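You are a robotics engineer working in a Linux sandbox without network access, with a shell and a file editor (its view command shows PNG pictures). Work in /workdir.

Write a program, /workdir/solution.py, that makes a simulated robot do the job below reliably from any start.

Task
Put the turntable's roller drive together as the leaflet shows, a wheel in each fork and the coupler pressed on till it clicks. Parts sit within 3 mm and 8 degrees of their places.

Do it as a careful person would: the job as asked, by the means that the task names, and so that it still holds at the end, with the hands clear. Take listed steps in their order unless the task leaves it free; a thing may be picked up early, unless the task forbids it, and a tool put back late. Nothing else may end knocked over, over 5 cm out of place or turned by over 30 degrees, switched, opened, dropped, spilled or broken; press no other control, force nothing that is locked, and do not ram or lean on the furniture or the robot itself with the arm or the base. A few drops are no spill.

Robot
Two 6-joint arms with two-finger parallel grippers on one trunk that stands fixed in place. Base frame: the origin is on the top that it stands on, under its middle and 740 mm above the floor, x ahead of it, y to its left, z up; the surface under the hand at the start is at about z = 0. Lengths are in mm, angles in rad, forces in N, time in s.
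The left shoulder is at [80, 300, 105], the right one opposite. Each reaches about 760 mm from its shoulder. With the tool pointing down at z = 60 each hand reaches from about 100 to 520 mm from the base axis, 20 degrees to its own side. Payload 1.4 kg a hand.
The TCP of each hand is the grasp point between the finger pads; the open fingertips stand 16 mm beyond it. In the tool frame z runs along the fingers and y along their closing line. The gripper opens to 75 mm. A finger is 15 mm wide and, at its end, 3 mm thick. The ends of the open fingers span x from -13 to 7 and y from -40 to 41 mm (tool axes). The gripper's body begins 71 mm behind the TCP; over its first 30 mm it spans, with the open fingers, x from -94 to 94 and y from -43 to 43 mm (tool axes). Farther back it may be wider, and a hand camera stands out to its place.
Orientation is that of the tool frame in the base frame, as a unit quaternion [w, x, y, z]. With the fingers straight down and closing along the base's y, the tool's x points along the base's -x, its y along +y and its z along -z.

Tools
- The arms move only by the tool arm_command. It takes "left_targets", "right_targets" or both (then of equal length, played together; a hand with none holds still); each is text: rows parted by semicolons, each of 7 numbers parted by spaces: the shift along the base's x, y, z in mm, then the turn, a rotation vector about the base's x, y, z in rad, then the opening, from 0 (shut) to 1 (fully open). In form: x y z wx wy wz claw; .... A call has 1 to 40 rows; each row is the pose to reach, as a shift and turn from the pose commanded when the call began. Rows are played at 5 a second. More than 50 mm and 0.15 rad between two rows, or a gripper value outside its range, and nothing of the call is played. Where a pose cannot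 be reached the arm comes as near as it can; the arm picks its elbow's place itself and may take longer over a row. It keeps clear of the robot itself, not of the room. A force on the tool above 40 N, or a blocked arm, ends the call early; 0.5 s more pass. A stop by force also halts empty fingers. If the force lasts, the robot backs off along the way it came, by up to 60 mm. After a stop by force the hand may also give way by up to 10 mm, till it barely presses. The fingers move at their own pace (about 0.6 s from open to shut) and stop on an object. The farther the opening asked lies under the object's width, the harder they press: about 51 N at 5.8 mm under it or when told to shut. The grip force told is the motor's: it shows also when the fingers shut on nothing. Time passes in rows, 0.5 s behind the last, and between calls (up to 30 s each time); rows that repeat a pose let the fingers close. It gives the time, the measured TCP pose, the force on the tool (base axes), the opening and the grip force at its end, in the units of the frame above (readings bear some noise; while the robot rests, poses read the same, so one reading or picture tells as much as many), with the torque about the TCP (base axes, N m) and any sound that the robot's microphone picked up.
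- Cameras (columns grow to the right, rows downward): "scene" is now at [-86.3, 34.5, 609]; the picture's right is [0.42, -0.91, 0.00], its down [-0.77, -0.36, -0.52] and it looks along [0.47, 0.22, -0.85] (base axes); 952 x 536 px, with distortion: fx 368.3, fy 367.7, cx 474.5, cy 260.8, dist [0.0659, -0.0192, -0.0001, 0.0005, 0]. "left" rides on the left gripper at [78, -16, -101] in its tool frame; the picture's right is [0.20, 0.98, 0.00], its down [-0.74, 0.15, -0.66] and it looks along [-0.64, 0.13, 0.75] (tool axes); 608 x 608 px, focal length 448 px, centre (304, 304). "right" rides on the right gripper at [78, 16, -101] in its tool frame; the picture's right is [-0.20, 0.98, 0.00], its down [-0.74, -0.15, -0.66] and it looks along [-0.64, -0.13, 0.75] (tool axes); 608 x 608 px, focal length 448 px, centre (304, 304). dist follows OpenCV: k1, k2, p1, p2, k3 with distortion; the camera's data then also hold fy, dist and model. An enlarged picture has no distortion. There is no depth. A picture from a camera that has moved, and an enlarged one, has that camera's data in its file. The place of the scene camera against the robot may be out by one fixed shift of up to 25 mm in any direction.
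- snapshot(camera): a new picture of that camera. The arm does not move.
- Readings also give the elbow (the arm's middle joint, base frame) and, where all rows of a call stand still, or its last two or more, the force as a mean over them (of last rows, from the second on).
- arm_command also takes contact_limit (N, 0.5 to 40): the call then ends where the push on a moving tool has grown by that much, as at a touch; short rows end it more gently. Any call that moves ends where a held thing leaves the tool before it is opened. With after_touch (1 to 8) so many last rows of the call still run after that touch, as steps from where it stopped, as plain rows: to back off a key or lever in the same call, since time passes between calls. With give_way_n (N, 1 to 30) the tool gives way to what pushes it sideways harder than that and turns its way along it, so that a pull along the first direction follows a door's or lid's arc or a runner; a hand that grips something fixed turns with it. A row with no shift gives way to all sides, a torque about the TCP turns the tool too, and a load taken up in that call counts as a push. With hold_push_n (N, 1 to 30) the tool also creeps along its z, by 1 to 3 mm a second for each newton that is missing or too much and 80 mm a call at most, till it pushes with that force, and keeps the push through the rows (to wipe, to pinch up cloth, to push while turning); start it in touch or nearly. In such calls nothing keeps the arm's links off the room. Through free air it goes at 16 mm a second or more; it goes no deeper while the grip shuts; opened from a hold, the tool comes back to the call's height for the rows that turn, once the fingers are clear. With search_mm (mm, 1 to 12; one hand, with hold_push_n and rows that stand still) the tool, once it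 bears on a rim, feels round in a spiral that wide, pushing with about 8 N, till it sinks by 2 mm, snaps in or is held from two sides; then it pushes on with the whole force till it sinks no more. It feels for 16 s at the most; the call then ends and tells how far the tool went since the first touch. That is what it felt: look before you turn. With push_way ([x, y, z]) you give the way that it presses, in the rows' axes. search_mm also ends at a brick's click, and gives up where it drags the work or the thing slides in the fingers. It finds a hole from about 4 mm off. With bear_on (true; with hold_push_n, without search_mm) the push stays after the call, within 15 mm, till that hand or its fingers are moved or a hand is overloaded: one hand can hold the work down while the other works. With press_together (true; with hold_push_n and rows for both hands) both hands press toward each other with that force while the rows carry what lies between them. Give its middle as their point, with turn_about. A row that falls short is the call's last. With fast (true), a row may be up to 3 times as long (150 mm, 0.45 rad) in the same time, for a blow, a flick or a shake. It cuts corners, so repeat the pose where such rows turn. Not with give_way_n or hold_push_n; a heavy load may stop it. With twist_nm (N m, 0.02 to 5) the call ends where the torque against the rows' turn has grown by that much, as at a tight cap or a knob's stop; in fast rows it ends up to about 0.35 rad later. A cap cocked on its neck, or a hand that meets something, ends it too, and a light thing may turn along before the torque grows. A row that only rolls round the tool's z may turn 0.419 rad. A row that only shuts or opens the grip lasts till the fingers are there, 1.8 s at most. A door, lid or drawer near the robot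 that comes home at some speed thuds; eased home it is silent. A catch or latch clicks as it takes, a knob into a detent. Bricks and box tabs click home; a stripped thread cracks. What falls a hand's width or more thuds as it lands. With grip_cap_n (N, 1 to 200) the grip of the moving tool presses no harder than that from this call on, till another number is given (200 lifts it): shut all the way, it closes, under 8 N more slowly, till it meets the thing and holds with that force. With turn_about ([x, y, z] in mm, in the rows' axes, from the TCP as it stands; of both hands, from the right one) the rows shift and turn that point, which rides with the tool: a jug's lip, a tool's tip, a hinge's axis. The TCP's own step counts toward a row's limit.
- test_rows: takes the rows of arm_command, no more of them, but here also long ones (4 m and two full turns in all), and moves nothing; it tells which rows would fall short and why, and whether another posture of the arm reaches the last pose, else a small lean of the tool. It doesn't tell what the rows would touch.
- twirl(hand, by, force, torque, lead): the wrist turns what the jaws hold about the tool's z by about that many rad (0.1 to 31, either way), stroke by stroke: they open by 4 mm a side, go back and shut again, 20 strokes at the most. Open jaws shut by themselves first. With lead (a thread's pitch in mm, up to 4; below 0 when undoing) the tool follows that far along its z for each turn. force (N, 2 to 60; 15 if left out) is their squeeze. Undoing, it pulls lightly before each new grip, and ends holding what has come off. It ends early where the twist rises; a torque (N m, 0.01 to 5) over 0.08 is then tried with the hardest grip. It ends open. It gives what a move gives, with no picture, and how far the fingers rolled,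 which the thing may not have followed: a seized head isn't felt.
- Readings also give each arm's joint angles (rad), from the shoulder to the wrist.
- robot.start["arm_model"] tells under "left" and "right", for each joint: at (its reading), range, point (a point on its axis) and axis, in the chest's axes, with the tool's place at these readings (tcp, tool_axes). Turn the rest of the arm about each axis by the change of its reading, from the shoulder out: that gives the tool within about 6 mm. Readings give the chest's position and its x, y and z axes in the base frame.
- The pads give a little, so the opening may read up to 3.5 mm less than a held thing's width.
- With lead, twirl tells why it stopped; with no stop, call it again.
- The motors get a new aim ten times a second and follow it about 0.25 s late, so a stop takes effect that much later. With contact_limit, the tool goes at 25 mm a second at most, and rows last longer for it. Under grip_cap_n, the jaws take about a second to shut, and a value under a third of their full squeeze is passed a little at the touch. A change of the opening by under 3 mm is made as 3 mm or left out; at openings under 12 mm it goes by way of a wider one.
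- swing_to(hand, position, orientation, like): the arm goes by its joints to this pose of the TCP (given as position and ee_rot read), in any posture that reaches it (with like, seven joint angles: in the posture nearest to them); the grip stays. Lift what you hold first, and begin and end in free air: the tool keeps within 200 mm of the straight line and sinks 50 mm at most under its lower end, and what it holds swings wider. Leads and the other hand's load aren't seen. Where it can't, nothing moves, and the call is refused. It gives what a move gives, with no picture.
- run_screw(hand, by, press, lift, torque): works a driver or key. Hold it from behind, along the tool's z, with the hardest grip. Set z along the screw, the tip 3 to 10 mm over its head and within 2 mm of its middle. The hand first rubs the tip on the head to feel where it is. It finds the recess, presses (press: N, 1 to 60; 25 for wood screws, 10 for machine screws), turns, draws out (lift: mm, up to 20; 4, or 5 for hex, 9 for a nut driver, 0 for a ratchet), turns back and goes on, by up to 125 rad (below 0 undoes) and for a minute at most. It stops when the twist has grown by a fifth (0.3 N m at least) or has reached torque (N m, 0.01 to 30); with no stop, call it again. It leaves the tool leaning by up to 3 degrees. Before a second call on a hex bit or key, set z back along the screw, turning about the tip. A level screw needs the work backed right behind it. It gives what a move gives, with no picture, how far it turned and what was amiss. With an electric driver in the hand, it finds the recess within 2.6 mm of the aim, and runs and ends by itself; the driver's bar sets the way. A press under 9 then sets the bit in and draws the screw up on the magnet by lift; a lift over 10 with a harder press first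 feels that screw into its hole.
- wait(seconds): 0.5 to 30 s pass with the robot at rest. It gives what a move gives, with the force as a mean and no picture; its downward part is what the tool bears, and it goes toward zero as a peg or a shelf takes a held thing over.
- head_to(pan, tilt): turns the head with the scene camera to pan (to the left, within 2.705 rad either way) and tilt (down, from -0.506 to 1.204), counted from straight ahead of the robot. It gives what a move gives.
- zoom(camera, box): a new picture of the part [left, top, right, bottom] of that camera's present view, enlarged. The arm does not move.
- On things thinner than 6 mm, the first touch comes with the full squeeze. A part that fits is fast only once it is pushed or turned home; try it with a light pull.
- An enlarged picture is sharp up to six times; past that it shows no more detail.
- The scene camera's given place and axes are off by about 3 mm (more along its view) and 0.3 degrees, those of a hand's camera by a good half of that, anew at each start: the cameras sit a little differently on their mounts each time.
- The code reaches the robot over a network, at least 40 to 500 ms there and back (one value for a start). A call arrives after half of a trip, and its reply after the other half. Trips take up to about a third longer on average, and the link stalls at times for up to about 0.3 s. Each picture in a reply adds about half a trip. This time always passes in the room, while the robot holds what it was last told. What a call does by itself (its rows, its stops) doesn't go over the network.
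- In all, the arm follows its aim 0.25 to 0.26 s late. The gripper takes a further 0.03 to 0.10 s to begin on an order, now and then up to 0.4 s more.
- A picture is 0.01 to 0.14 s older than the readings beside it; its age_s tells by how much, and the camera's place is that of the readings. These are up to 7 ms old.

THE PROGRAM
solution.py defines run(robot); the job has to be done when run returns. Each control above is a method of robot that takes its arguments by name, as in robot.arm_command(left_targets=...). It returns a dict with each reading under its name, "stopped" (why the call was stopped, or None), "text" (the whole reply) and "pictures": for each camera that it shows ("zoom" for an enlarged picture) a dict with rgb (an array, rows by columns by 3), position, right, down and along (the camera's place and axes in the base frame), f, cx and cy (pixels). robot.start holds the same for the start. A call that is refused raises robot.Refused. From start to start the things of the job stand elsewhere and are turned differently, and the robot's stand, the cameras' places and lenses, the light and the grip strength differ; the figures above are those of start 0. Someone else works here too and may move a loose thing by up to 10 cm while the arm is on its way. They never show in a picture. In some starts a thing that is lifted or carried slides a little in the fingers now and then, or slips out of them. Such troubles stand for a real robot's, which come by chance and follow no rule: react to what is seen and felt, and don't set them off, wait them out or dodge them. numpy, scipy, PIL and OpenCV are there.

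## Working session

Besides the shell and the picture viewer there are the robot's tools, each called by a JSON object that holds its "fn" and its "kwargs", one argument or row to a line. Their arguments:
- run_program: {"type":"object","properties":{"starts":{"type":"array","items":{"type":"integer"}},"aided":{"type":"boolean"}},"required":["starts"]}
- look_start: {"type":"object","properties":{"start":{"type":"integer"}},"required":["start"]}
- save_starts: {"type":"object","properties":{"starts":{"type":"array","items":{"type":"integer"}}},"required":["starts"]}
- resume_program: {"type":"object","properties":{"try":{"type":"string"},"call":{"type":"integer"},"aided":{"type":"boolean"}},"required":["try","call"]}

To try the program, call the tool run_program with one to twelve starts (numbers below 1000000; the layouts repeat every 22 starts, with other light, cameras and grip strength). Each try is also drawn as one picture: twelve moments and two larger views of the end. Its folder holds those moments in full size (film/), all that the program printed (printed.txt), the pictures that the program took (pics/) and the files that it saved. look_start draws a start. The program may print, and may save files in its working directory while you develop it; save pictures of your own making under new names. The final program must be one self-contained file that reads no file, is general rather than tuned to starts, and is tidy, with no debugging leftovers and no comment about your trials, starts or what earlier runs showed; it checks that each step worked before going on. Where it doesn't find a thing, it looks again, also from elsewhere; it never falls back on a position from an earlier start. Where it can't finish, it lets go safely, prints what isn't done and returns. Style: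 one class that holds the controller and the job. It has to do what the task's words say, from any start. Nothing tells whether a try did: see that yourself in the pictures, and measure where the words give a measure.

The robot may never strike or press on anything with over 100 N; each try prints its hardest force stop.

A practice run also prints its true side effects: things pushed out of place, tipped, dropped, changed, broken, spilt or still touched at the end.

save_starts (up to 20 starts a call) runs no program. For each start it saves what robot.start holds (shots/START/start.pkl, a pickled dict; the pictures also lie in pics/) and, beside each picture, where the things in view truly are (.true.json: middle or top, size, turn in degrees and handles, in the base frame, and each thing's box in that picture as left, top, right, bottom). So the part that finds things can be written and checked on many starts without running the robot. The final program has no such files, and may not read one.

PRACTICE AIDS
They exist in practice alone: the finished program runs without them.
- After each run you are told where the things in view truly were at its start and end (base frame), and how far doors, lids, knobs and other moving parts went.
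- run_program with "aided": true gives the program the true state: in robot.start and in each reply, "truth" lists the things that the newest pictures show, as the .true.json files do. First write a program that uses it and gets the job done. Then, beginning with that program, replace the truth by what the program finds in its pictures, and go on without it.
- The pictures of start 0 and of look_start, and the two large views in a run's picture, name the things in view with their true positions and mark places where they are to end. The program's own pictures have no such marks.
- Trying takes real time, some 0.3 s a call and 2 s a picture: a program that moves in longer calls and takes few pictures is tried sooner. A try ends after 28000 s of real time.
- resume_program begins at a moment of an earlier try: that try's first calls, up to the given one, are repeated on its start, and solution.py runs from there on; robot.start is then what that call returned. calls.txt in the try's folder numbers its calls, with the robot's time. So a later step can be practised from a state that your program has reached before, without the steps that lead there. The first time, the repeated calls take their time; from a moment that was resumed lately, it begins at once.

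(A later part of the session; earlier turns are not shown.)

```bash
cd /workdir; cat dev/hooks.py; cat src/c_arms.py src/d_control.py
```

```text
# ======== development hooks (not part of the final program)
import os, time, traceback, pickle
np.set_printoptions(precision=2, suppress=True, linewidth=220)
LOG = open('log.txt', 'w', buffering=1); os.makedirs('ov', exist_ok=True)
STATE = Record(n=0, t=0, call=0, pic=0, truth=None, t0=time.time())
MAXTROUBLE = 12
DROPS_ON = 0
def log(*a): print('[%d %.0fs]' % (STATE.call, STATE.t), *a, file=LOG)
def pz(T): return '%s h%.1f t%s' % (T[:3, 3], heading(T), np.degrees(T[:2, 2]))
_fit, _make_view = fit, make_view
def make_view(picture, camera, white):
    v = _make_view(picture, camera, white); v.call = STATE.call; j = STATE.job
    CAMS[v.call] = dict(camera=camera, white=white, plinth=j.plinth, guide=j.guide, leaflet=j.leaflet, arms={a.side: (tool_of(a), a.width, a.load and (a.load.kind.name, a.load.held)) for a in j.arms})
    return v
CAMS = {}
def overlay(views, kind, pose, tag):
    ims = []
    for v in views:
        im = np.ascontiguousarray(np.clip((v.rgb[..., ::-1] / 255.) ** .7 * 290, 0, 255).astype('uint8'))
        im[v.hidden > 0] = im[v.hidden > 0] * .8 + (40, 0, 0)
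        for tone, pts, _ in outline(v, kind, pose, 3):
            for u in project(v, carry(pose, pts)): cv2.circle(im, tuple(np.int32(u * 16)), 10, (0, 255, 0), -1, cv2.LINE_AA, 4)
        cv2.putText(im, tag, (5, 20), 0, .6, (0, 255, 255), 2); ims.append(im)
    cv2.imwrite('ov/%04d_%s.jpg' % (views[-1].call, getattr(kind, 'name', 'whole').split()[-1]), np.hstack(ims))
BEST = {}
def fit(views, kind, pose, *a, **k):
    out = _fit(views, kind, pose, *a, **k); name = getattr(kind, 'name', 'whole')
    key = (views[-1].call, name)
    if out[1] > BEST.get(key, -1):
        BEST[key] = out[1]; overlay(views, kind, out[0], '%d %s %.2f' % (key[0], name, out[1]))
        d = difference(out[0], pose)
        if out[1] > .25: log('   fit', name, '%.2f' % out[1], pz(out[0]), 'moved', d[:3], np.degrees(d[3:]))
    return out
_recognise = recognise
def recognise(view, kind, place, level):
    pose, support = _recognise(view, kind, place, level); log('   REC', kind.name, '%.2f' % support, pose[:3, 3].round(0)); return pose, support
class Spy:
    def __init__(s, r): s.r = r; s.start = r.start; s.Refused = r.Refused
    def __getattr__(s, name):
        def call(**k):
            STATE.call += 1
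            try: r = getattr(s.r, name)(**k)
            except s.Refused as e: log('REFUSED', name, e); STATE.call -= 1; raise
            STATE.t = r.get('time_s', STATE.t)
            if r.get('truth'):
                STATE.truth = r['truth']; th = r['truth']['things'] if isinstance(r['truth'], dict) else r['truth']
                txt = ' '.join('%s%s%d/%d' % (t['name'].split()[-1][:3], [int(x) for x in t['centre']], t['yaw'], t['tilt']) for t in th if t['name'] not in ('leaflet', 'wheel rest'))
                if name == 'snapshot': log('   TRUTH', txt)
            extra = [l for l in r['text'].split('\n') if l and not l.startswith(('time_s', 'left_', 'right_', 'chest', 'head pan', 'left joints', 'right joints'))] if name not in ('snapshot', 'zoom') and name != 'test_rows' else []
            if extra or r.get('stopped'): log('   REPLY', name, r.get('stopped'), extra)
            STATE.last = r if 'time_s' in r else getattr(STATE, 'last', None)
            return r
        return call
def wrap(name, show=None):
    f = getattr(Assembler, name)
    def g(self, *a, **k):
        if not show: log(name, *[getattr(x, 'side', None) or getattr(x, 'name', None) or (x if np.isscalar(x) else '') for x in a])
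        try: r = f(self, *a, **k)
        except RuntimeError as e:
            if not getattr(e, 'seen', 0):
                log('!! TROUBLE in', name, e); e.seen = 1; STATE.n += name != 'look_at'
                if STATE.n > MAXTROUBLE: raise KeyboardInterrupt
            raise
        if show: show(self, r, *a, **k)
        return r
    setattr(Assembler, name, g)
for n in ('park', 'find_plinth', 'find', 'pick', 'release', 'set_down', 'fetch', 'insert', 'press', 'calibrate', 'descend', 'withdraw', 'look_at', 'check', 'inspect'): wrap(n)
wrap('allowed', lambda self, r, arm, p: r == len(p) or log('   NOT ALLOWED', r, len(p), p[r]))
def show_ease(self, r, arm, goal):
    log('   ease', arm.side[0], 'err', (inv(goal @ PINCH) @ tool_of(arm) @ PINCH)[:3, 3] * [1, 1, -1], 'dq', (-r * 1e3).round(0), 'trim', (arm.trim * 1e3).round(0), 'F', STATE.last[arm.side + '_wrist_force'])
wrap('ease', show_ease)
def show_follow(self, r, arm, postures, pace=30):
    d = difference(tool_of(arm) @ PINCH, tool_of(arm, np.array(postures[-1])) @ PINCH)
    log('   follow', arm.side[0], (tool_of(arm) @ PINCH)[:3, 3], 'err', d[:3], 'dq', ((posture_of(arm) - postures[-1]) * 1e3).round(0), 'F', STATE.last[arm.side + '_wrist_force'], 'w', arm.width)
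wrap('follow', show_follow)
wrap('grip', lambda self, r, arm, o, **k: log('grip', arm.side, o, '->', arm.width, STATE.last[arm.side + '_gripper_force']))
wrap('visit', lambda self, r, arm, tools, *a, **k: log('   visit', arm.side, 'lean %.0f' % lean(tools[r]), 'q', posture_of(arm)))
wrap('bother', lambda self, r, arm, *a: log('   bother', arm.side, '%.1f' % r))
def peek(self, tag):
    if False: log('PEEK', tag); self.robot.snapshot(camera=self.main.side)
_grip = Assembler.grip
def grip(self, arm, opening, **k):
    if opening == 32: peek(self, 'before release')
    _grip(self, arm, opening, **k)
    if opening == 32: peek(self, 'opened')
Assembler.grip = grip
wrap('see_load', lambda self, r, arm, view: log('   held', arm.load.held[:3, 3], np.degrees(difference(arm.load.held @ DOWN, np.eye(4))[3:]), 'skew %.1f' % skew(arm.load.kind, arm.load.held)))
wrap('see_plinth', lambda self, r, arm, **k: log('   bias', np.degrees(arm.bias), 'plinth', pz(self.plinth)))
wrap('check', lambda self, r, kind, n: log('SEATED' if r else 'TROUBLE NOT SEATED', kind.name, n, 'guide h%.1f' % heading(self.guide)))
wrap('press', lambda self, r, arm, goal: log('PRESSED', r, 'F', arm.push))
wrap('sinks', lambda self, r, arm, goal, h, l: (log('SINKS', h, r, '%.1f' % (tool_of(arm) - goal)[2, 3]), peek(self, 'sunk')))
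_descend = Assembler.descend
def descend(self, arm, aim, stages):
    def aim2():
        g = aim(); log('   AIM', (inv(g @ PINCH) @ tool_of(arm) @ PINCH)[:3, 3] * [1, 1, -1], np.degrees(difference(tool_of(arm), g)[3:])); return g
    return _descend(self, arm, aim2, stages)
Assembler.descend = descend
RNG = np.random.default_rng(int(time.time() * 1e6) % 2**31 + os.getpid())
_drive = Assembler.drive
DROPPED = []
def drive(self, arm, postures):
    import inspect as I
    stack = [f.function for f in I.stack()]
    if arm.load and len(DROPPED) < DROPS_ON and 'follow' in stack and 'set_down' not in stack and DROPPED.count(arm.load.kind.name) < (2 if arm.load.kind is WHEEL else 1):
        p = {'wheel': 1 / 70, 'coupler': 1 / 22, 'roller guide': 1 / 50}[arm.load.kind.name]
        hit = np.nonzero(RNG.random(len(postures)) < p)[0]
        if len(hit):
            _drive(self, arm, postures[:hit[0] + 1]); DROPPED.append(arm.load.kind.name)
            log('DROP TROUBLE', arm.load.kind.name, (tool_of(arm) @ arm.load.held)[:3, 3], 'plinth', self.plinth[:2, 3])
            load, arm.load = arm.load, None
            _grip(self, arm, load.kind.width + 6); arm.load = load
            _grip(self, arm, 0)
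            postures = postures[hit[0]:]
    _drive(self, arm, postures)
Assembler.drive = drive
FAKE_SLIP = 1
_find_plinth = Assembler.find_plinth
def find_plinth(self):
    _find_plinth(self)
    if FAKE_SLIP and not getattr(STATE, 'faked', 0):
        STATE.faked = 1; a = RNG.uniform(0.6, 2.4); r = RNG.uniform(45, 65); s = shift(r * np.cos(a), r * np.sin(a))
        self.scene_error = s @ self.scene_error; blind = int(os.getcwd()[-1]) % 2
        log('TROUBLE FAKE SLIP', s[:2, 3], 'blind', blind)
        if blind: self.watch_plinth = lambda view: None
Assembler.find_plinth = find_plinth
def run(robot):
    if 'arm_model' not in robot.start or robot.start['time_s'] > 0:
        now = robot.start; R = eval(open('/workdir/dev/resume.txt').read()); spy = Spy(robot)
        spy.start = pickle.load(open('/workdir/shots/%d/start.pkl' % R['start'], 'rb')); job = Assembler(spy); STATE.job = job; job.read(now)
        job.seated = set(R['seated']); job.unsure = False
        for a in job.arms:
            a.opening = 75; job.steps_to(a, a.reading[None]); job.grip(a, 75)
    else: job = Assembler(Spy(robot)); STATE.job = job
    try: job.run()
    except KeyboardInterrupt: print('dev stop')
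    except Exception: log(traceback.format_exc()); raise
    finally:
        pickle.dump(CAMS, open('cams.pkl', 'wb')); log('END real %.0f s, cpu %.0f' % (time.time() - STATE.t0, time.process_time()))

# ---------------------------------------------------------------- arms

JOINTS = [0, 1, 3, 4, 5, 6]
FRICTION_LAG = np.array([4.5, 10, 9, 9.5, 9, 6]) / 1000        # rad, by which a moving joint trails its command
TREMOR = FRICTION_LAG * (1, 1, -1, 1, 1, 1)
STRAIGHTEST_ELBOW = 0.3
FULL_OPENING = 75
HOVER = 50

# Obstacles are upright boxes: a pose, the half sizes, and a radius by which the box grows sideways.
MAST = [(shift(z=40), (0, 0, 40), 62), (shift(z=90), (0, 0, 17), 40), (turn("y", -8), (0, 0, 650), 22)]
ARM_BASES = [(shift(60, y), *size) for y in (300, -300) for size in (((0, 0, 115), 48), ((17, 100, 48), 19))]


def make_arm(start, side):
    """An arm's kinematics and its state.

    A posture is its joint readings plus their estimated errors, `bias`; `trim` is added to commands against sag.
    `shunned` lists postures that the robot would not take, or in which something went wrong."""
    model, picture = start["arm_model"][side], start["pictures"][side]
    axes, chest = np.array(model["axis"])[JOINTS], np.array(start["chest position"])
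    tool = frame(Rotation.from_quat(np.roll(start[side + "_ee_rot"], -1)).as_matrix(), start[side + "_position"])
    limits = np.array(model["range"])[JOINTS].T
    limits[0, 2] = STRAIGHTEST_ELBOW
    return Record(side=side, axes=axes / norm(axes, axis=1)[:, None], points=np.array(model["point"])[JOINTS] + chest,
                  zero=np.array(model["at"])[JOINTS], limits=limits, shunned=np.zeros((0, 6)),
                  tool=frame(Rotation.from_matrix(np.transpose(model["tool_axes"])).as_matrix(), model["tcp"] + chest),
                  eye=inv(tool) @ camera_pose(picture), calibrated=False,
                  bias=np.zeros(6), trim=np.array([0, -0.004, 0, 0, 0, 0]), doubt=np.eye(6) * np.radians(1.5) ** 2,
                  reading=None, command=None, push=0, width=FULL_OPENING, opening=FULL_OPENING, load=None)


def camera_pose(picture):
    axes = np.transpose([picture["right"], picture["down"], picture["along"]])
    return frame(Rotation.from_matrix(axes).as_matrix(), picture["position"])


def links(arm, postures):
    """How each link has moved from where the arm's model has it."""
    frames = [np.eye(4)]
    for axis, point, change in zip(arm.axes, arm.points, np.transpose(postures - arm.zero)):
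        rotation = Rotation.from_rotvec(np.multiply.outer(change, axis)).as_matrix()
        frames.append(frames[-1] @ frame(rotation, point - rotation @ point))
    return frames[1:]


def posture_of(arm):
    return arm.reading + arm.bias


def tool_of(arm, postures=None):
    return links(arm, posture_of(arm) if postures is None else postures)[-1] @ arm.tool


def jacobian(arm, frames, point):
    """The shift and turn of a point that rides with the tool, for a turn of each joint."""
    columns = []
    for link, axis, pivot in zip(frames, arm.axes, arm.points):
        axis = link[..., :3, :3] @ axis
        columns.append(np.concatenate([np.cross(axis, point - carry(link, pivot[None])[..., 0, :]), axis], -1))
    return np.stack(columns, -1)


def solve(arm, tools, postures=None):
    """Postures for a stack of tool poses, and by how much each falls short (a degree counts as 3.5 mm)."""
    low, high = arm.limits + arm.bias + [[0.03], [-0.03]]
    if postures is None:
        out = carry(tools, np.array([[-44.0, 0, 0]]))[:, 0] - arm.points[0]
        bearing = np.arctan2(out[:, 1], out[:, 0])
        roll = (np.arctan2(-tools[:, 0, 1], tools[:, 1, 1]) - bearing + np.pi) % (2 * np.pi) - np.pi
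        postures = np.c_[-bearing, np.tile([0.5, 1.5, 1.1, np.pi / 2], (len(tools), 1)), roll]
    scale = np.r_[1, 1, 1, 200, 200, 200]
    for _ in range(15):
        postures = np.clip(postures, low, high)
        frames = links(arm, postures)
        now = frames[-1] @ arm.tool
        miss = difference(tools, now) * scale
        if np.abs(miss).max() < 0.02:
            break
        slopes = jacobian(arm, frames, now[:, :3, 3]) * scale[:, None]
        back = np.swapaxes(slopes, 1, 2)
        step = np.linalg.solve(back @ slopes + 10 * np.eye(6), back @ miss[..., None])[..., 0]
        postures = postures + step / np.maximum(1, np.abs(step).max(1, keepdims=True) / 0.5)
    return np.clip(postures, low, high), norm(miss, axis=1)


def miss_of(arm, goal, leeway):
    """How far the pinch is from its goal, in units of the leeway along the tool's axes."""
    pinch = tool_of(arm) @ PINCH
    miss = difference(goal @ PINCH, pinch)
    return np.hypot(norm(miss[:3] @ pinch[:3, :3] / leeway), norm(miss[3:]) / 0.06)


def arm_spheres(arm, postures):
    """Spheres that cover the gripper's body, its camera, the wrist and the forearm: centres and radii."""
    frames = links(arm, postures)
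    hand = np.array([(x, y, -86, 26) for x in (-72, -44, -16) for y in (-24, 24)]
                    + [(-44, 0, -125, 33), (-44, 0, -165, 33), (30, 0, -108, 14), (*arm.eye[:3, 3], 19)])
    forearm = arm.points[2] + np.outer([0.2, 0.45, 0.7, 1], arm.points[3] - arm.points[2])
    centres = [carry(frames[5] @ arm.tool, hand[:, :3]), carry(frames[3], arm.points[4:5] + 20 * arm.axes[4]),
               carry(frames[2], forearm)]
    return np.concatenate(centres, -2), np.r_[hand[:, 3], 42, 70, 60, 50, 42]


def finger_points(opening):
    """Points along the fingers' edges, in the tool's frame."""
    corners = np.vstack(fingers(opening))
    return np.unique(np.vstack([corners] + [piece[-4:] * share + piece[-8:-4] * (1 - share)
                                            for piece in fingers(opening) for share in (0.33, 0.67)]), axis=0)


def gaps(points, obstacles):
    """Each point's distance from the nearest obstacle."""
    nearest = np.inf
    for pose, half, radius in obstacles:
        beyond = np.maximum(np.abs((points - pose[:3, 3]) @ pose[:3, :3]) - half, 0)
        sideways = np.maximum(np.hypot(beyond[..., 0], beyond[..., 1]) - radius, 0)
        nearest = np.minimum(nearest, np.hypot(sideways, beyond[..., 2]))
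    return nearest


def skew(kind, held):
    """By how many degrees a part, posed in the tool's frame, is turned from the way in which it is best held.

    A wheel's twist between the pads counts double."""
    if kind is WHEEL:
        return np.hypot(90 - angle(held[..., 2, 0]), 2 * (90 - angle(held[..., 1, 0])))
    return angle(-held[..., 2, 2])


def nearness(postures, others):
    """For each posture, how many of the others lie close to it."""
    return np.exp(-(((postures[..., None, :] - others) / (0.2, 0.2, 0.2, 0.2, 0.2, 0.4)) ** 2).sum(-1)).sum(-1)


def lean(tools):
    return angle(-tools[..., 2, 2])


STEPS = [(GUIDE, 0), (WHEEL, 0), (WHEEL, 1), (WHEEL, 2), (COUPLER, 0)]
MOST_SKEW = 17
MOST_PUSH = 31


class Assembler:
    """The controller and the job. A step that goes wrong raises RuntimeError and is tried afresh."""

    def __init__(self, robot):
        self.robot = robot
        self.arms = [make_arm(robot.start, side) for side in ("left", "right")]
        self.main = self.arms[0]
        self.white = {camera: white_of(camera, picture) for camera, picture in robot.start["pictures"].items()}
        self.scene_error = np.eye(4)
        self.plinth = self.leaflet = None
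        self.guide = shift(z=13)            # the seated guide's pose in the plinth's frame
        self.seated = set()                 # the steps whose parts were seen in their places
        self.bare = np.zeros(TABLE_GRID.shape[:2], np.uint8)    # where the last search saw bare table
        self.hints = []                     # places that are worth a closer look, each with its support
        self.sightings = []                 # where the scene camera has reported the part of the present step
        self.clicked = self.unsure = False
        self.setbacks = 0
        self.read(robot.start)

    # ------------------------------------------------------------ moving

    def read(self, reply):
        for arm in self.arms:
            arm.reading = np.array(reply[arm.side + "_joint angles"])[JOINTS]
            arm.width, arm.push = reply[arm.side + "_grip_width"], reply[arm.side + "_wrist_force"][2]
        for sound in re.findall("snap|click|pop", str(reply.get("heard"))):
            self.clicked = sound != "pop"

    def rows_for(self, arm, steps):
        text = "; ".join(" ".join(f"{value:.5f}" for value in (*step, arm.opening / FULL_OPENING)) for step in steps)
        return {arm.side + "_targets": text}

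    def steps_to(self, arm, commands):
        """Rows count from the last command. When that is not known, a swing on the spot sets it anew."""
        if arm.command is None:
            here, arm.command = tool_of(arm, arm.reading), arm.reading
            with suppress(self.robot.Refused):
                self.read(self.robot.swing_to(
                    hand=arm.side, position=here[:3, 3].tolist(), like=np.insert(arm.reading, 2, 0).tolist(),
                    orientation=np.roll(Rotation.from_matrix(here[:3, :3]).as_quat(), 1).tolist()))
        return difference(tool_of(arm, commands), tool_of(arm, arm.command))

    def send(self, arm, steps, end, **options):
        """Plays rows up to the command `end`, and checks that the arm got there with what it held."""
        reply = self.robot.arm_command(**self.rows_for(arm, steps), **options)
        self.read(reply)
        trouble = reply["stopped"] or ("out of reach" if "out of reach" in reply["text"] else None)
        arm.command = None if trouble else end
        if trouble:
            self.read(self.robot.wait(seconds=1))
        if arm.load and arm.width < arm.load.kind.width - 8:
            name, arm.load, arm.command = arm.load.kind.name, None, None
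            raise RuntimeError(f"the {name} slipped out of the fingers")
        if trouble:
            raise RuntimeError(f"the {arm.side} arm was stopped: {trouble}")

    def drive(self, arm, postures):
        """Commands these postures, one a row."""
        for first in range(0, len(postures), 40):
            commands = postures[first:first + 40] - arm.bias + arm.trim
            self.send(arm, self.steps_to(arm, commands), commands[-1])

    def allowed(self, arm, postures):
        """Asks the robot how many of these postures it would take, before it keeps clear of itself."""
        steps = self.steps_to(arm, postures - arm.bias + arm.trim)
        short = re.search(r"short: row (\d+)", self.robot.test_rows(**self.rows_for(arm, steps))["text"])
        return int(short[1]) - 1 if short else len(postures)

    def follow(self, arm, postures, pace=12):
        """Moves through the postures at `pace` mm a row. Each joint's command leads it by what friction holds back."""
        path = [posture_of(arm)]
        for posture in postures:
            step = difference(tool_of(arm, posture), tool_of(arm, path[-1]))
            rows = max(norm(step[:3]) / pace, norm(step[3:]) / 0.08, np.abs(posture - path[-1]).max() / 0.08)
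            path += list(np.linspace(path[-1], posture, int(rows) + 2)[1:])
        self.drive(arm, path[1:] + np.clip(np.diff(path, axis=0) / 0.001, -1, 1) * FRICTION_LAG)

    def posture_for(self, arm, goal):
        postures, short = solve(arm, goal[None], posture_of(arm)[None])
        if short[0] > 10:
            raise RuntimeError(f"the {arm.side} arm cannot reach its goal")
        return postures[0]

    def ease(self, arm, goal):
        """A slow, short move with a slight tremor that dies away, so that friction leaves no joint short of its aim.

        Returns what the joints still lack."""
        end = self.posture_for(arm, goal)
        rows = min(int(norm((goal - tool_of(arm))[:3, 3]) / 0.8) + 1, 29)
        path = np.vstack([np.linspace(posture_of(arm), end, rows + 1)[1:], np.tile(end, (11, 1))])
        tremor = np.outer(np.r_[np.ones(rows), np.linspace(1, 0.1, 10), 0] * (-1) ** np.arange(rows + 11), TREMOR)
        size = next((size for size in (2.8, 1.6) if self.allowed(arm, path + size * tremor) == len(path)), 1)
        self.drive(arm, path + size * tremor)
        return end - posture_of(arm)

    def reach(self, arm, goal, leeway):
        """A straight move through free air, eased in if the readings put the pinch outside the leeway of its goal."""
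        if miss_of(arm, goal, (4, 4, 4)) > 1:
            self.follow(arm, [self.posture_for(arm, goal)])
        if arm.push > 8 and (tool_of(arm) - goal)[2, 3] > 4:
            raise RuntimeError(f"something is in the way of the {arm.side} hand")
        if miss_of(arm, goal, leeway) > 1:
            lack = self.ease(arm, goal)
            arm.trim = np.clip(arm.trim + 0.5 * lack, -0.02, 0.02)

    def rise(self, arm, height):
        self.follow(arm, solve(arm, shift(z=[height]) @ tool_of(arm), posture_of(arm)[None])[0])

    def grip(self, arm, opening, **options):
        arm.opening = opening
        self.send(arm, np.zeros((2, 6)), arm.command, **options)

    # ------------------------------------------------------------ planning

    def crowding(self, arm, postures, opening, passing=False):
        """How near the arm comes to things in each posture: 0 with room to spare, 1 in touch."""
        tips = finger_points(opening)
        obstacles = MAST + ARM_BASES + [(shift(z=22 * passing - 500), (2000, 2000, 500), 0)]
        if self.plinth is not None:
            base = shift(*self.plinth[:2, 3]) @ turn("z", heading(self.plinth))
            obstacles += [(base, (115, 115, FLOOR), 0), (base, (0, 0, FLOOR + 25), 12)]
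            obstacles += [(base, (0, 0, FLOOR + 22), 110), (base, (0, 0, FLOOR + 34), 20)] * passing
        if self.leaflet is not None:
            obstacles.append((self.leaflet @ turn("y", 30) @ shift(60, 0, 152), (65, 215, 157), 0))
        for other in self.arms:
            if other is not arm:
                obstacles += [(shift(*centre), (0, 0, radius + 12), radius + 12)
                              for centre, radius in zip(*arm_spheres(other, posture_of(other)))]
        if arm.load and passing:
            tips = np.vstack([tips, carry(arm.load.held, np.vstack(solids_of(arm.load.kind))[::7])])
        centres, radii = arm_spheres(arm, postures)
        margins = 16 if passing else np.interp(tips[:, 2], (-30, 10), (12, 2))
        return np.maximum((1 - gaps(carry(tool_of(arm, postures), tips), obstacles) / margins).max(1),
                          (1 - (gaps(centres, obstacles) - radii) / 26).max(1)).clip(0)

    def rate(self, arm, tools, opening, hover=HOVER):
        """How awkward it is to come down on each tool pose (infinite if impossible), and the postures above them."""
        low, short = solve(arm, tools)
        high, short_above = solve(arm, shift(z=hover) @ tools, low)
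        costs = np.full(len(tools), np.inf)
        fine = (short < 0.5) & (short_above < 10)
        if fine.any():
            low = low[fine]
            play = np.abs(low[:, None] - arm.bias - arm.limits).min((1, 2))
            crowd = self.crowding(arm, np.vstack([low, high[fine]]), opening).reshape(2, -1).max(0)
            cost = lean(tools[fine]) ** 2 / 20 + 60 * crowd ** 2 + 200 * (0.2 - play).clip(0) + low[:, 5] ** 2
            cost += 40 * np.maximum(nearness(low, arm.shunned), nearness(high[fine], arm.shunned))
            costs[fine] = np.where((crowd < 0.62) & (play > 0.06), cost, np.inf)
        return costs, high

    def routes(self, arm, goal):
        """Routes to a posture, which rise and draw the hand in by several amounts, and their costs."""
        ends = np.array([posture_of(arm), goal])
        tools = tool_of(arm, ends)
        out = carry(tools, np.array([[-44.0, 0, -165]]))[:, 0] - arm.points[0]
        radii = norm(out[:, :2], axis=1)
        routes = []
        for extra, radius, rolls in product((0, 20, 45, 75), (1000, 320, 250, 200, 160), ((0, 1), (0, 0), (1, 1))):
            up = shift(z=np.maximum(tools[:, 2, 3], tools[:, 2, 3].min() + extra) - tools[:, 2, 3]) @ tools
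            inward = np.minimum(radius / radii - 1, 0)
            routes.append(np.vstack([up, shift(*(out[:, :2] * inward[:, None]).T) @ up]))
        count = len(routes)
        vias = solve(arm, np.vstack(routes), np.tile(ends, (2 * count, 1)))[0].reshape(count, 4, 6)
        vias[1::3, 3, 5], vias[2::3, 2, 5] = vias[1::3, 2, 5], vias[2::3, 3, 5]
        corners = np.concatenate([np.tile(ends, (count, 1, 1)), vias], 1)[:, [0, 2, 4, 5, 3, 1]]
        shares = np.r_[np.linspace(0, 1, 3)[1:], np.linspace(1, 2, 7)[1:], np.linspace(2, 3, 13)[1:],
                       np.linspace(3, 4, 7)[1:], np.linspace(4, 5, 3)[1:]]
        blend = np.array([np.interp(shares, range(6), row) for row in np.eye(6)]).T
        paths = (blend @ corners).reshape(-1, 6)
        poses = tool_of(arm, paths)
        poses[:, 2, 3] = (tool_of(arm, corners.reshape(-1, 6))[:, 2, 3].reshape(count, 6) @ blend.T).ravel()
        paths = solve(arm, poses, paths)[0].reshape(count, -1, 6)
        crowd = self.crowding(arm, paths[:, 1:-2].reshape(-1, 6), arm.width, passing=True).reshape(count, -1).max(1)
        length = np.abs(np.diff(corners, axis=1)) @ (1, 1, 1, 0.5, 0.5, 0.3)
        return paths, np.where(crowd < 0.85, length.sum(1) + 12 * crowd ** 2, np.inf)

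    def travel(self, arm, goal, beyond=()):
        """Goes to a posture if the robot allows a route, and then the postures `beyond`; tells whether it did."""
        paths, costs = self.routes(arm, goal)
        costs += 4 * nearness(paths, arm.shunned).max(1)
        while np.isfinite(costs).any():
            path = paths[np.argmin(costs)]
            taken = self.allowed(arm, np.vstack([path, *beyond]))
            if taken == len(path) + len(beyond):
                route = [posture_of(arm)]
                for posture in path:
                    if np.abs(posture - route[-1]).max() > 0.04:
                        route.append(posture)
                self.follow(arm, route[1:-1] + [goal], pace=18 if arm.load else 35)
                return True
            if taken >= len(path) - 1:
                break
            costs[nearness(paths, path[taken]).max(1) > 0.8] = np.inf
        return False

    def visit(self, arm, tools, hover=HOVER, extra=0):
        """Travels to above the least awkward of the tool poses that the robot would go down to; returns which it is."""
        costs, postures = self.rate(arm, tools, arm.width, hover)
        costs, lows = costs + extra, solve(arm, tools, postures)[0]
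        around = shift([0, 0, 2, -2, 0, 0], [0, 0, 0, 0, 2, -2], [hover / 2, hover / 4, -2, -2, -2, -2])
        for _ in range(min(90, np.isfinite(costs).sum())):
            best = np.argmin(costs)
            lead = 1.3 * FRICTION_LAG * np.sign(lows[best] - postures[best])
            beyond = solve(arm, around @ tools[best], np.tile(lows[best], (6, 1)))[0] + lead
            if self.travel(arm, postures[best], [*beyond, lows[best] + TREMOR, lows[best] - TREMOR] if hover else ()):
                return best
            arm.shunned = np.vstack([arm.shunned, lows[best]])
            costs += 40 * nearness(lows, lows[best])
            costs[best] = np.inf
        raise RuntimeError(f"the {arm.side} arm has no clear posture for its next step")

    def park(self, arm, bearing=15):
        """Draws the hand in, on a bearing in degrees that counts outward from straight ahead."""
        spot = shift(*arm.points[0, :2]) @ turn("z", [bearing * np.sign(arm.points[0, 1])]) @ shift(170, 0, 125)
        goal = solve(arm, spot @ DOWN)[0][0]
        if np.abs(goal - posture_of(arm)).max() > 0.1 and not self.travel(arm, goal):
            raise RuntimeError(f"the {arm.side} arm has no clear way back")
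```

```bash
cd /workdir; cat src/e_seeing.py
```

```text
    # ------------------------------------------------------------ looking

    def picture(self, arm=None, box=None):
        """A view from an arm's camera, in which its fingers count as hiding things, or else from the scene camera."""
        camera = arm.side if arm else "scene"
        reply = self.robot.zoom(camera=camera, box=box) if box else self.robot.snapshot(camera=camera)
        picture = reply["pictures"]["zoom" if box else camera]
        if not arm:
            return make_view(picture, self.scene_error @ camera_pose(picture), self.white[camera])
        view = make_view(picture, tool_of(arm) @ arm.eye, self.white[camera])
        view = without(view, [block((-40, 40), (19, 40), (50,))], view.camera, 0)
        return without(view, fingers(arm.width), tool_of(arm)) if arm.calibrated else view

    def close_up(self, view, arm, place, radius):
        """An enlarged view of what lies within the radius of a place in the view."""
        size = np.array(view.hidden.shape[::-1])
        half = np.clip(radius * magnification(view, shift(*place)), size[1] / 12, size[1] / 2) * size / size[1]
        middle = project(view, place) - view.middle
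        middle = middle * (1 + view.bulge * (middle ** 2).sum() / view.focal ** 2) + view.middle
        middle = np.clip(middle, half, size - half)
        return self.picture(arm, [int(value) for value in (*(middle - half), *(middle + half))])

    def calibrate(self, arm):
        """Finds where the hand's camera truly sits, from its view of the open fingers."""
        tool, view = tool_of(arm), self.picture(arm)
        views = [view, self.close_up(view, arm, carry(tool, np.array([[-5.0, 0, 0]]))[0], 50)]
        seen, support = fit(views, Record(skin=[("black", fingers(arm.width))]), tool, 2, 0.1, reach=4)
        if support < 0.4:
            raise RuntimeError(f"the {arm.side} camera does not make out the fingers")
        arm.eye, arm.calibrated = inv(seen) @ tool @ arm.eye, True

    def learn(self, arm, pose, too_high, spread):
        """Corrects the joint readings by a thing that is known to lie level; returns the correction for its pose.

        `spread` tells how exactly its height (mm) and its slopes about its own x and y (degrees) were measured."""
        before = tool_of(arm)
        slopes = jacobian(arm, links(arm, posture_of(arm)), pose[:3, 3])
        slopes = np.vstack([slopes[2], pose[:3, :2].T @ slopes[3:]])
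        miss = np.r_[-too_high, pose[:3, :2].T @ np.cross(pose[:3, 2], (0, 0, 1))]
        doubt = arm.doubt + np.eye(6) * np.radians(0.1) ** 2
        noise = np.diag(np.r_[spread[0], np.radians(spread[1:])] ** 2)
        gain = doubt @ slopes.T @ inv(slopes @ doubt @ slopes.T + noise)
        arm.bias, arm.doubt = arm.bias + gain @ miss, doubt - gain @ slopes @ doubt
        return tool_of(arm) @ inv(before)

    def see_plinth(self, arm, search=False):
        """Measures the plinth, and the guide on it, with the hand's camera; returns the view."""
        view = self.picture(arm)
        bare = without(view, solids_of(arm.load.kind), tool_of(arm) @ arm.load.held, 3) if arm.load else view
        pose, support = (self.plinth, 0) if search else fit([bare], PLINTH, self.plinth, 4, 1.5, reach=4)
        if support < 0.55:
            trials = match(bare, PLINTH, shift(z=np.arange(-15, 16, 5)) @ self.plinth, 40, 2.5)[:3]
            pose, support = best_of(fit([bare], PLINTH, trial, 8, 4, reach=8) for trial in trials)
            if support < 0.45:
                self.plinth = None
                raise RuntimeError("the plinth is not where it was seen")
        correction = self.learn(arm, pose, pose[2, 3] - FLOOR, (0.3, 0.15, 0.15))
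        view.camera = bare.camera = correction @ view.camera
        self.plinth = correction @ pose
        return view

    def supports(self, view):
        """The plinth's top and the table, each with a view in which all else is hidden, the seated parts too."""
        if self.leaflet is not None:
            view = without(view, solids_of(LEAFLET), self.leaflet, 8)
        for seat in self.plinth @ self.guide @ FORKS[self.filled()]:
            view = without(view, [lathe((14, -12), (14, 12))], seat, 2)
        top = shadow(view, solids_of(PLINTH)[2:], self.plinth)
        return [(FLOOR, Record(**{**vars(view), "hidden": view.hidden | (1 - top)})),
                (0, Record(**{**vars(view), "hidden": view.hidden | top}))]

    def spot(self, kind, view, arm=None, near=None):
        """The pose of a loose part of that kind in the view, or None.

        What is only half made out, or what the scene camera keeps reporting in vain, is noted as a hint."""
        places = [place for level, part in self.supports(view)
                  for place in blobs(part, kind, level)[:2 if level else 4]]
        if near is not None:
            places = sorted((place for place in places if norm(place[:2] - near[:2]) < 150),
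                            key=lambda place: norm(place[:2] - near[:2]))
            places.append(np.r_[near[:2], 10 + FLOOR * (near[2] > FLOOR)])
        taken = self.plinth @ self.guide @ FORKS[self.filled()] if kind is WHEEL else []
        for place in places:
            close = self.close_up(view, arm, place, kind.reach + 20)
            pose, support = recognise(close, kind, place, place[2] - 10)
            if support < kind.hint or any(norm((pose - seat)[:2, 3]) < 24 for seat in taken):
                continue
            if support > kind.enough and (arm or sum(norm((pose - old)[:2, 3]) < 15 for old in self.sightings) < 2):
                self.sightings += [] if arm else [pose]
                return pose
            self.hints.append((pose[:3, 3], support))
        return None

    def survey(self, pan):
        """The scene camera's view, with the head turned that far toward the working arm's side."""
        self.read(self.robot.head_to(pan=pan * np.sign(self.main.points[0, 1]), tilt=1.05))
        return self.picture()

    def watch_plinth(self, view):
        """Checks that the scene camera does not show the plinth away from where the hand measured it."""
        trial = match(view, PLINTH, self.plinth[None], 110, 5)[0]
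        pose, support = fit([view], PLINTH, trial, (10, 10, 3), (0.3, 0.3, 4), reach=8)
        if support > 0.45 and norm((pose - self.plinth)[:2, 3]) > 16:
            self.plinth = None
            raise RuntimeError("the plinth has been moved")

    def lookouts(self):
        """Views, and the arms that take them.

        The working hand goes by turns to the best hint and to wherever the most table is still unseen."""
        arm, other = sorted(self.arms, key=lambda arm: arm is not self.main)
        span = norm(TABLE_GRID[..., :2] - arm.points[0, :2], axis=-1)
        open_ground = gaps(TABLE_GRID, ARM_BASES + MAST + [
            (self.plinth, (115, 115, 50), 15), (self.leaflet @ shift(200), (200, 210, 50), 15)]) > 0
        bare = self.bare = np.zeros_like(self.bare)
        self.hints, visited = [], []
        for count in range(12):
            if count or self.setbacks:
                view = self.picture(arm)
                bare |= bare_table(view, 380)
                yield view, arm
            self.park(other, -45 if count % 6 > 2 else 15)
            for pan in (0.3, -0.55, 0.9) if count % 3 == 0 else (0.3,):
                view = self.survey(pan)
                self.watch_plinth(view)
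                bare |= bare_table(view)
                yield view, None
            table = cv2.fillConvexPoly(bare * 0, cv2.convexHull(cv2.findNonZero(np.uint8(room_in(bare) > 30))), 1)
            worth = cv2.GaussianBlur(np.float32(open_ground * table * (1 - bare)), (0, 0), 45 / CELL)
            worth *= (room_in(table) > 70) * (span > 120) * (span < 450)
            worth /= 400 + norm(TABLE_GRID[..., :2] - tool_of(arm)[:2, 3], axis=-1)
            hints = [hint for hint in self.hints if all(norm((hint[0] - place)[:2]) > 30 for place in visited)]
            place = best_of(hints)[0] if hints and count % 2 == 0 else TABLE_GRID.reshape(-1, 3)[worth.argmax()]
            visited.append(place)
            open_ground &= norm(TABLE_GRID - place, axis=-1) > 80
            with suppress(RuntimeError):
                self.look_at(arm, place[:2])

    def look_at(self, arm, place):
        """Brings the hand to where its camera looks down on a place."""
        aside = np.array([0, -70, 70])
        tools = pairs(shift(*place, 130) @ turn("z", np.arange(0, 360, 15)), shift(-20, aside) @ DOWN)
        self.visit(arm, tools, 0, np.tile(np.abs(aside) / 3, 24))

    def find_plinth(self):
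        """Finds the plinth and the leaflet behind it, and has the nearer arm take a close look."""
        self.scene_error = np.eye(4)
        for bearing, pan in product((None, 15, -45), (0.3, -0.3)):
            for arm in self.arms if bearing is not None else ():
                self.park(arm, bearing)
            view = self.survey(pan)
            trials = [pose for y in (-280, 0, 280) for pose in
                      match(view, PLINTH, shift(300, y, FLOOR) @ turn("z", np.arange(0, 90, 9)), 150, 6)[:2]]
            pose, support = best_of(fit([view], PLINTH, trial, 25, (0.3, 0.3, 8), reach=8) for trial in trials)
            if support > 0.55:
                break
        else:
            raise RuntimeError("the plinth is not to be seen")
        drop = self.scene_error = shift(z=FLOOR - pose[2, 3])
        view.camera, pose = drop @ view.camera, drop @ pose
        bare = without(view, solids_of(PLINTH), pose, 5)
        behind = shift(pose[0, 3] + 190, pose[1, 3]) @ turn("z", np.arange(-60, 61, 6))
        trials = [trial for y in (-80, 40, 160) for trial in match(bare, LEAFLET, shift(y=y) @ behind, 66, 6)[:2]]
        self.leaflet, _ = best_of(fit([bare], LEAFLET, trial, (10, 30, 0.5), (0.3, 0.3, 5), 8) for trial in trials)
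        self.plinth = pose = pose @ turn("z", 90 * round((heading(self.leaflet) - heading(pose)) / 90))
        arm = self.main = min(self.arms, key=lambda arm: norm(arm.points[0, :2] - pose[:2, 3]))
        self.look_at(arm, pose[:2, 3])
        if not arm.calibrated:
            self.calibrate(arm)
        self.see_plinth(arm, search=True)
        slip = shift(*(self.plinth - pose)[:2, 3])
        self.scene_error, self.leaflet = slip @ self.scene_error, slip @ self.leaflet

    def find(self, kind):
        """Looks for a loose part, with the scene camera and then with the hands' cameras."""
        for view, arm in self.lookouts():
            pose = self.spot(kind, view, arm)
            if pose is not None:
                ray, height = pose[:3, 3] - view.camera[:3, 3], underside(kind, pose)
                return shift(*(ray * (FLOOR * (height > FLOOR / 2) - height) / ray[2])) @ pose
        self.sightings = []
        raise RuntimeError(f"no loose {kind.name} is to be seen")
```

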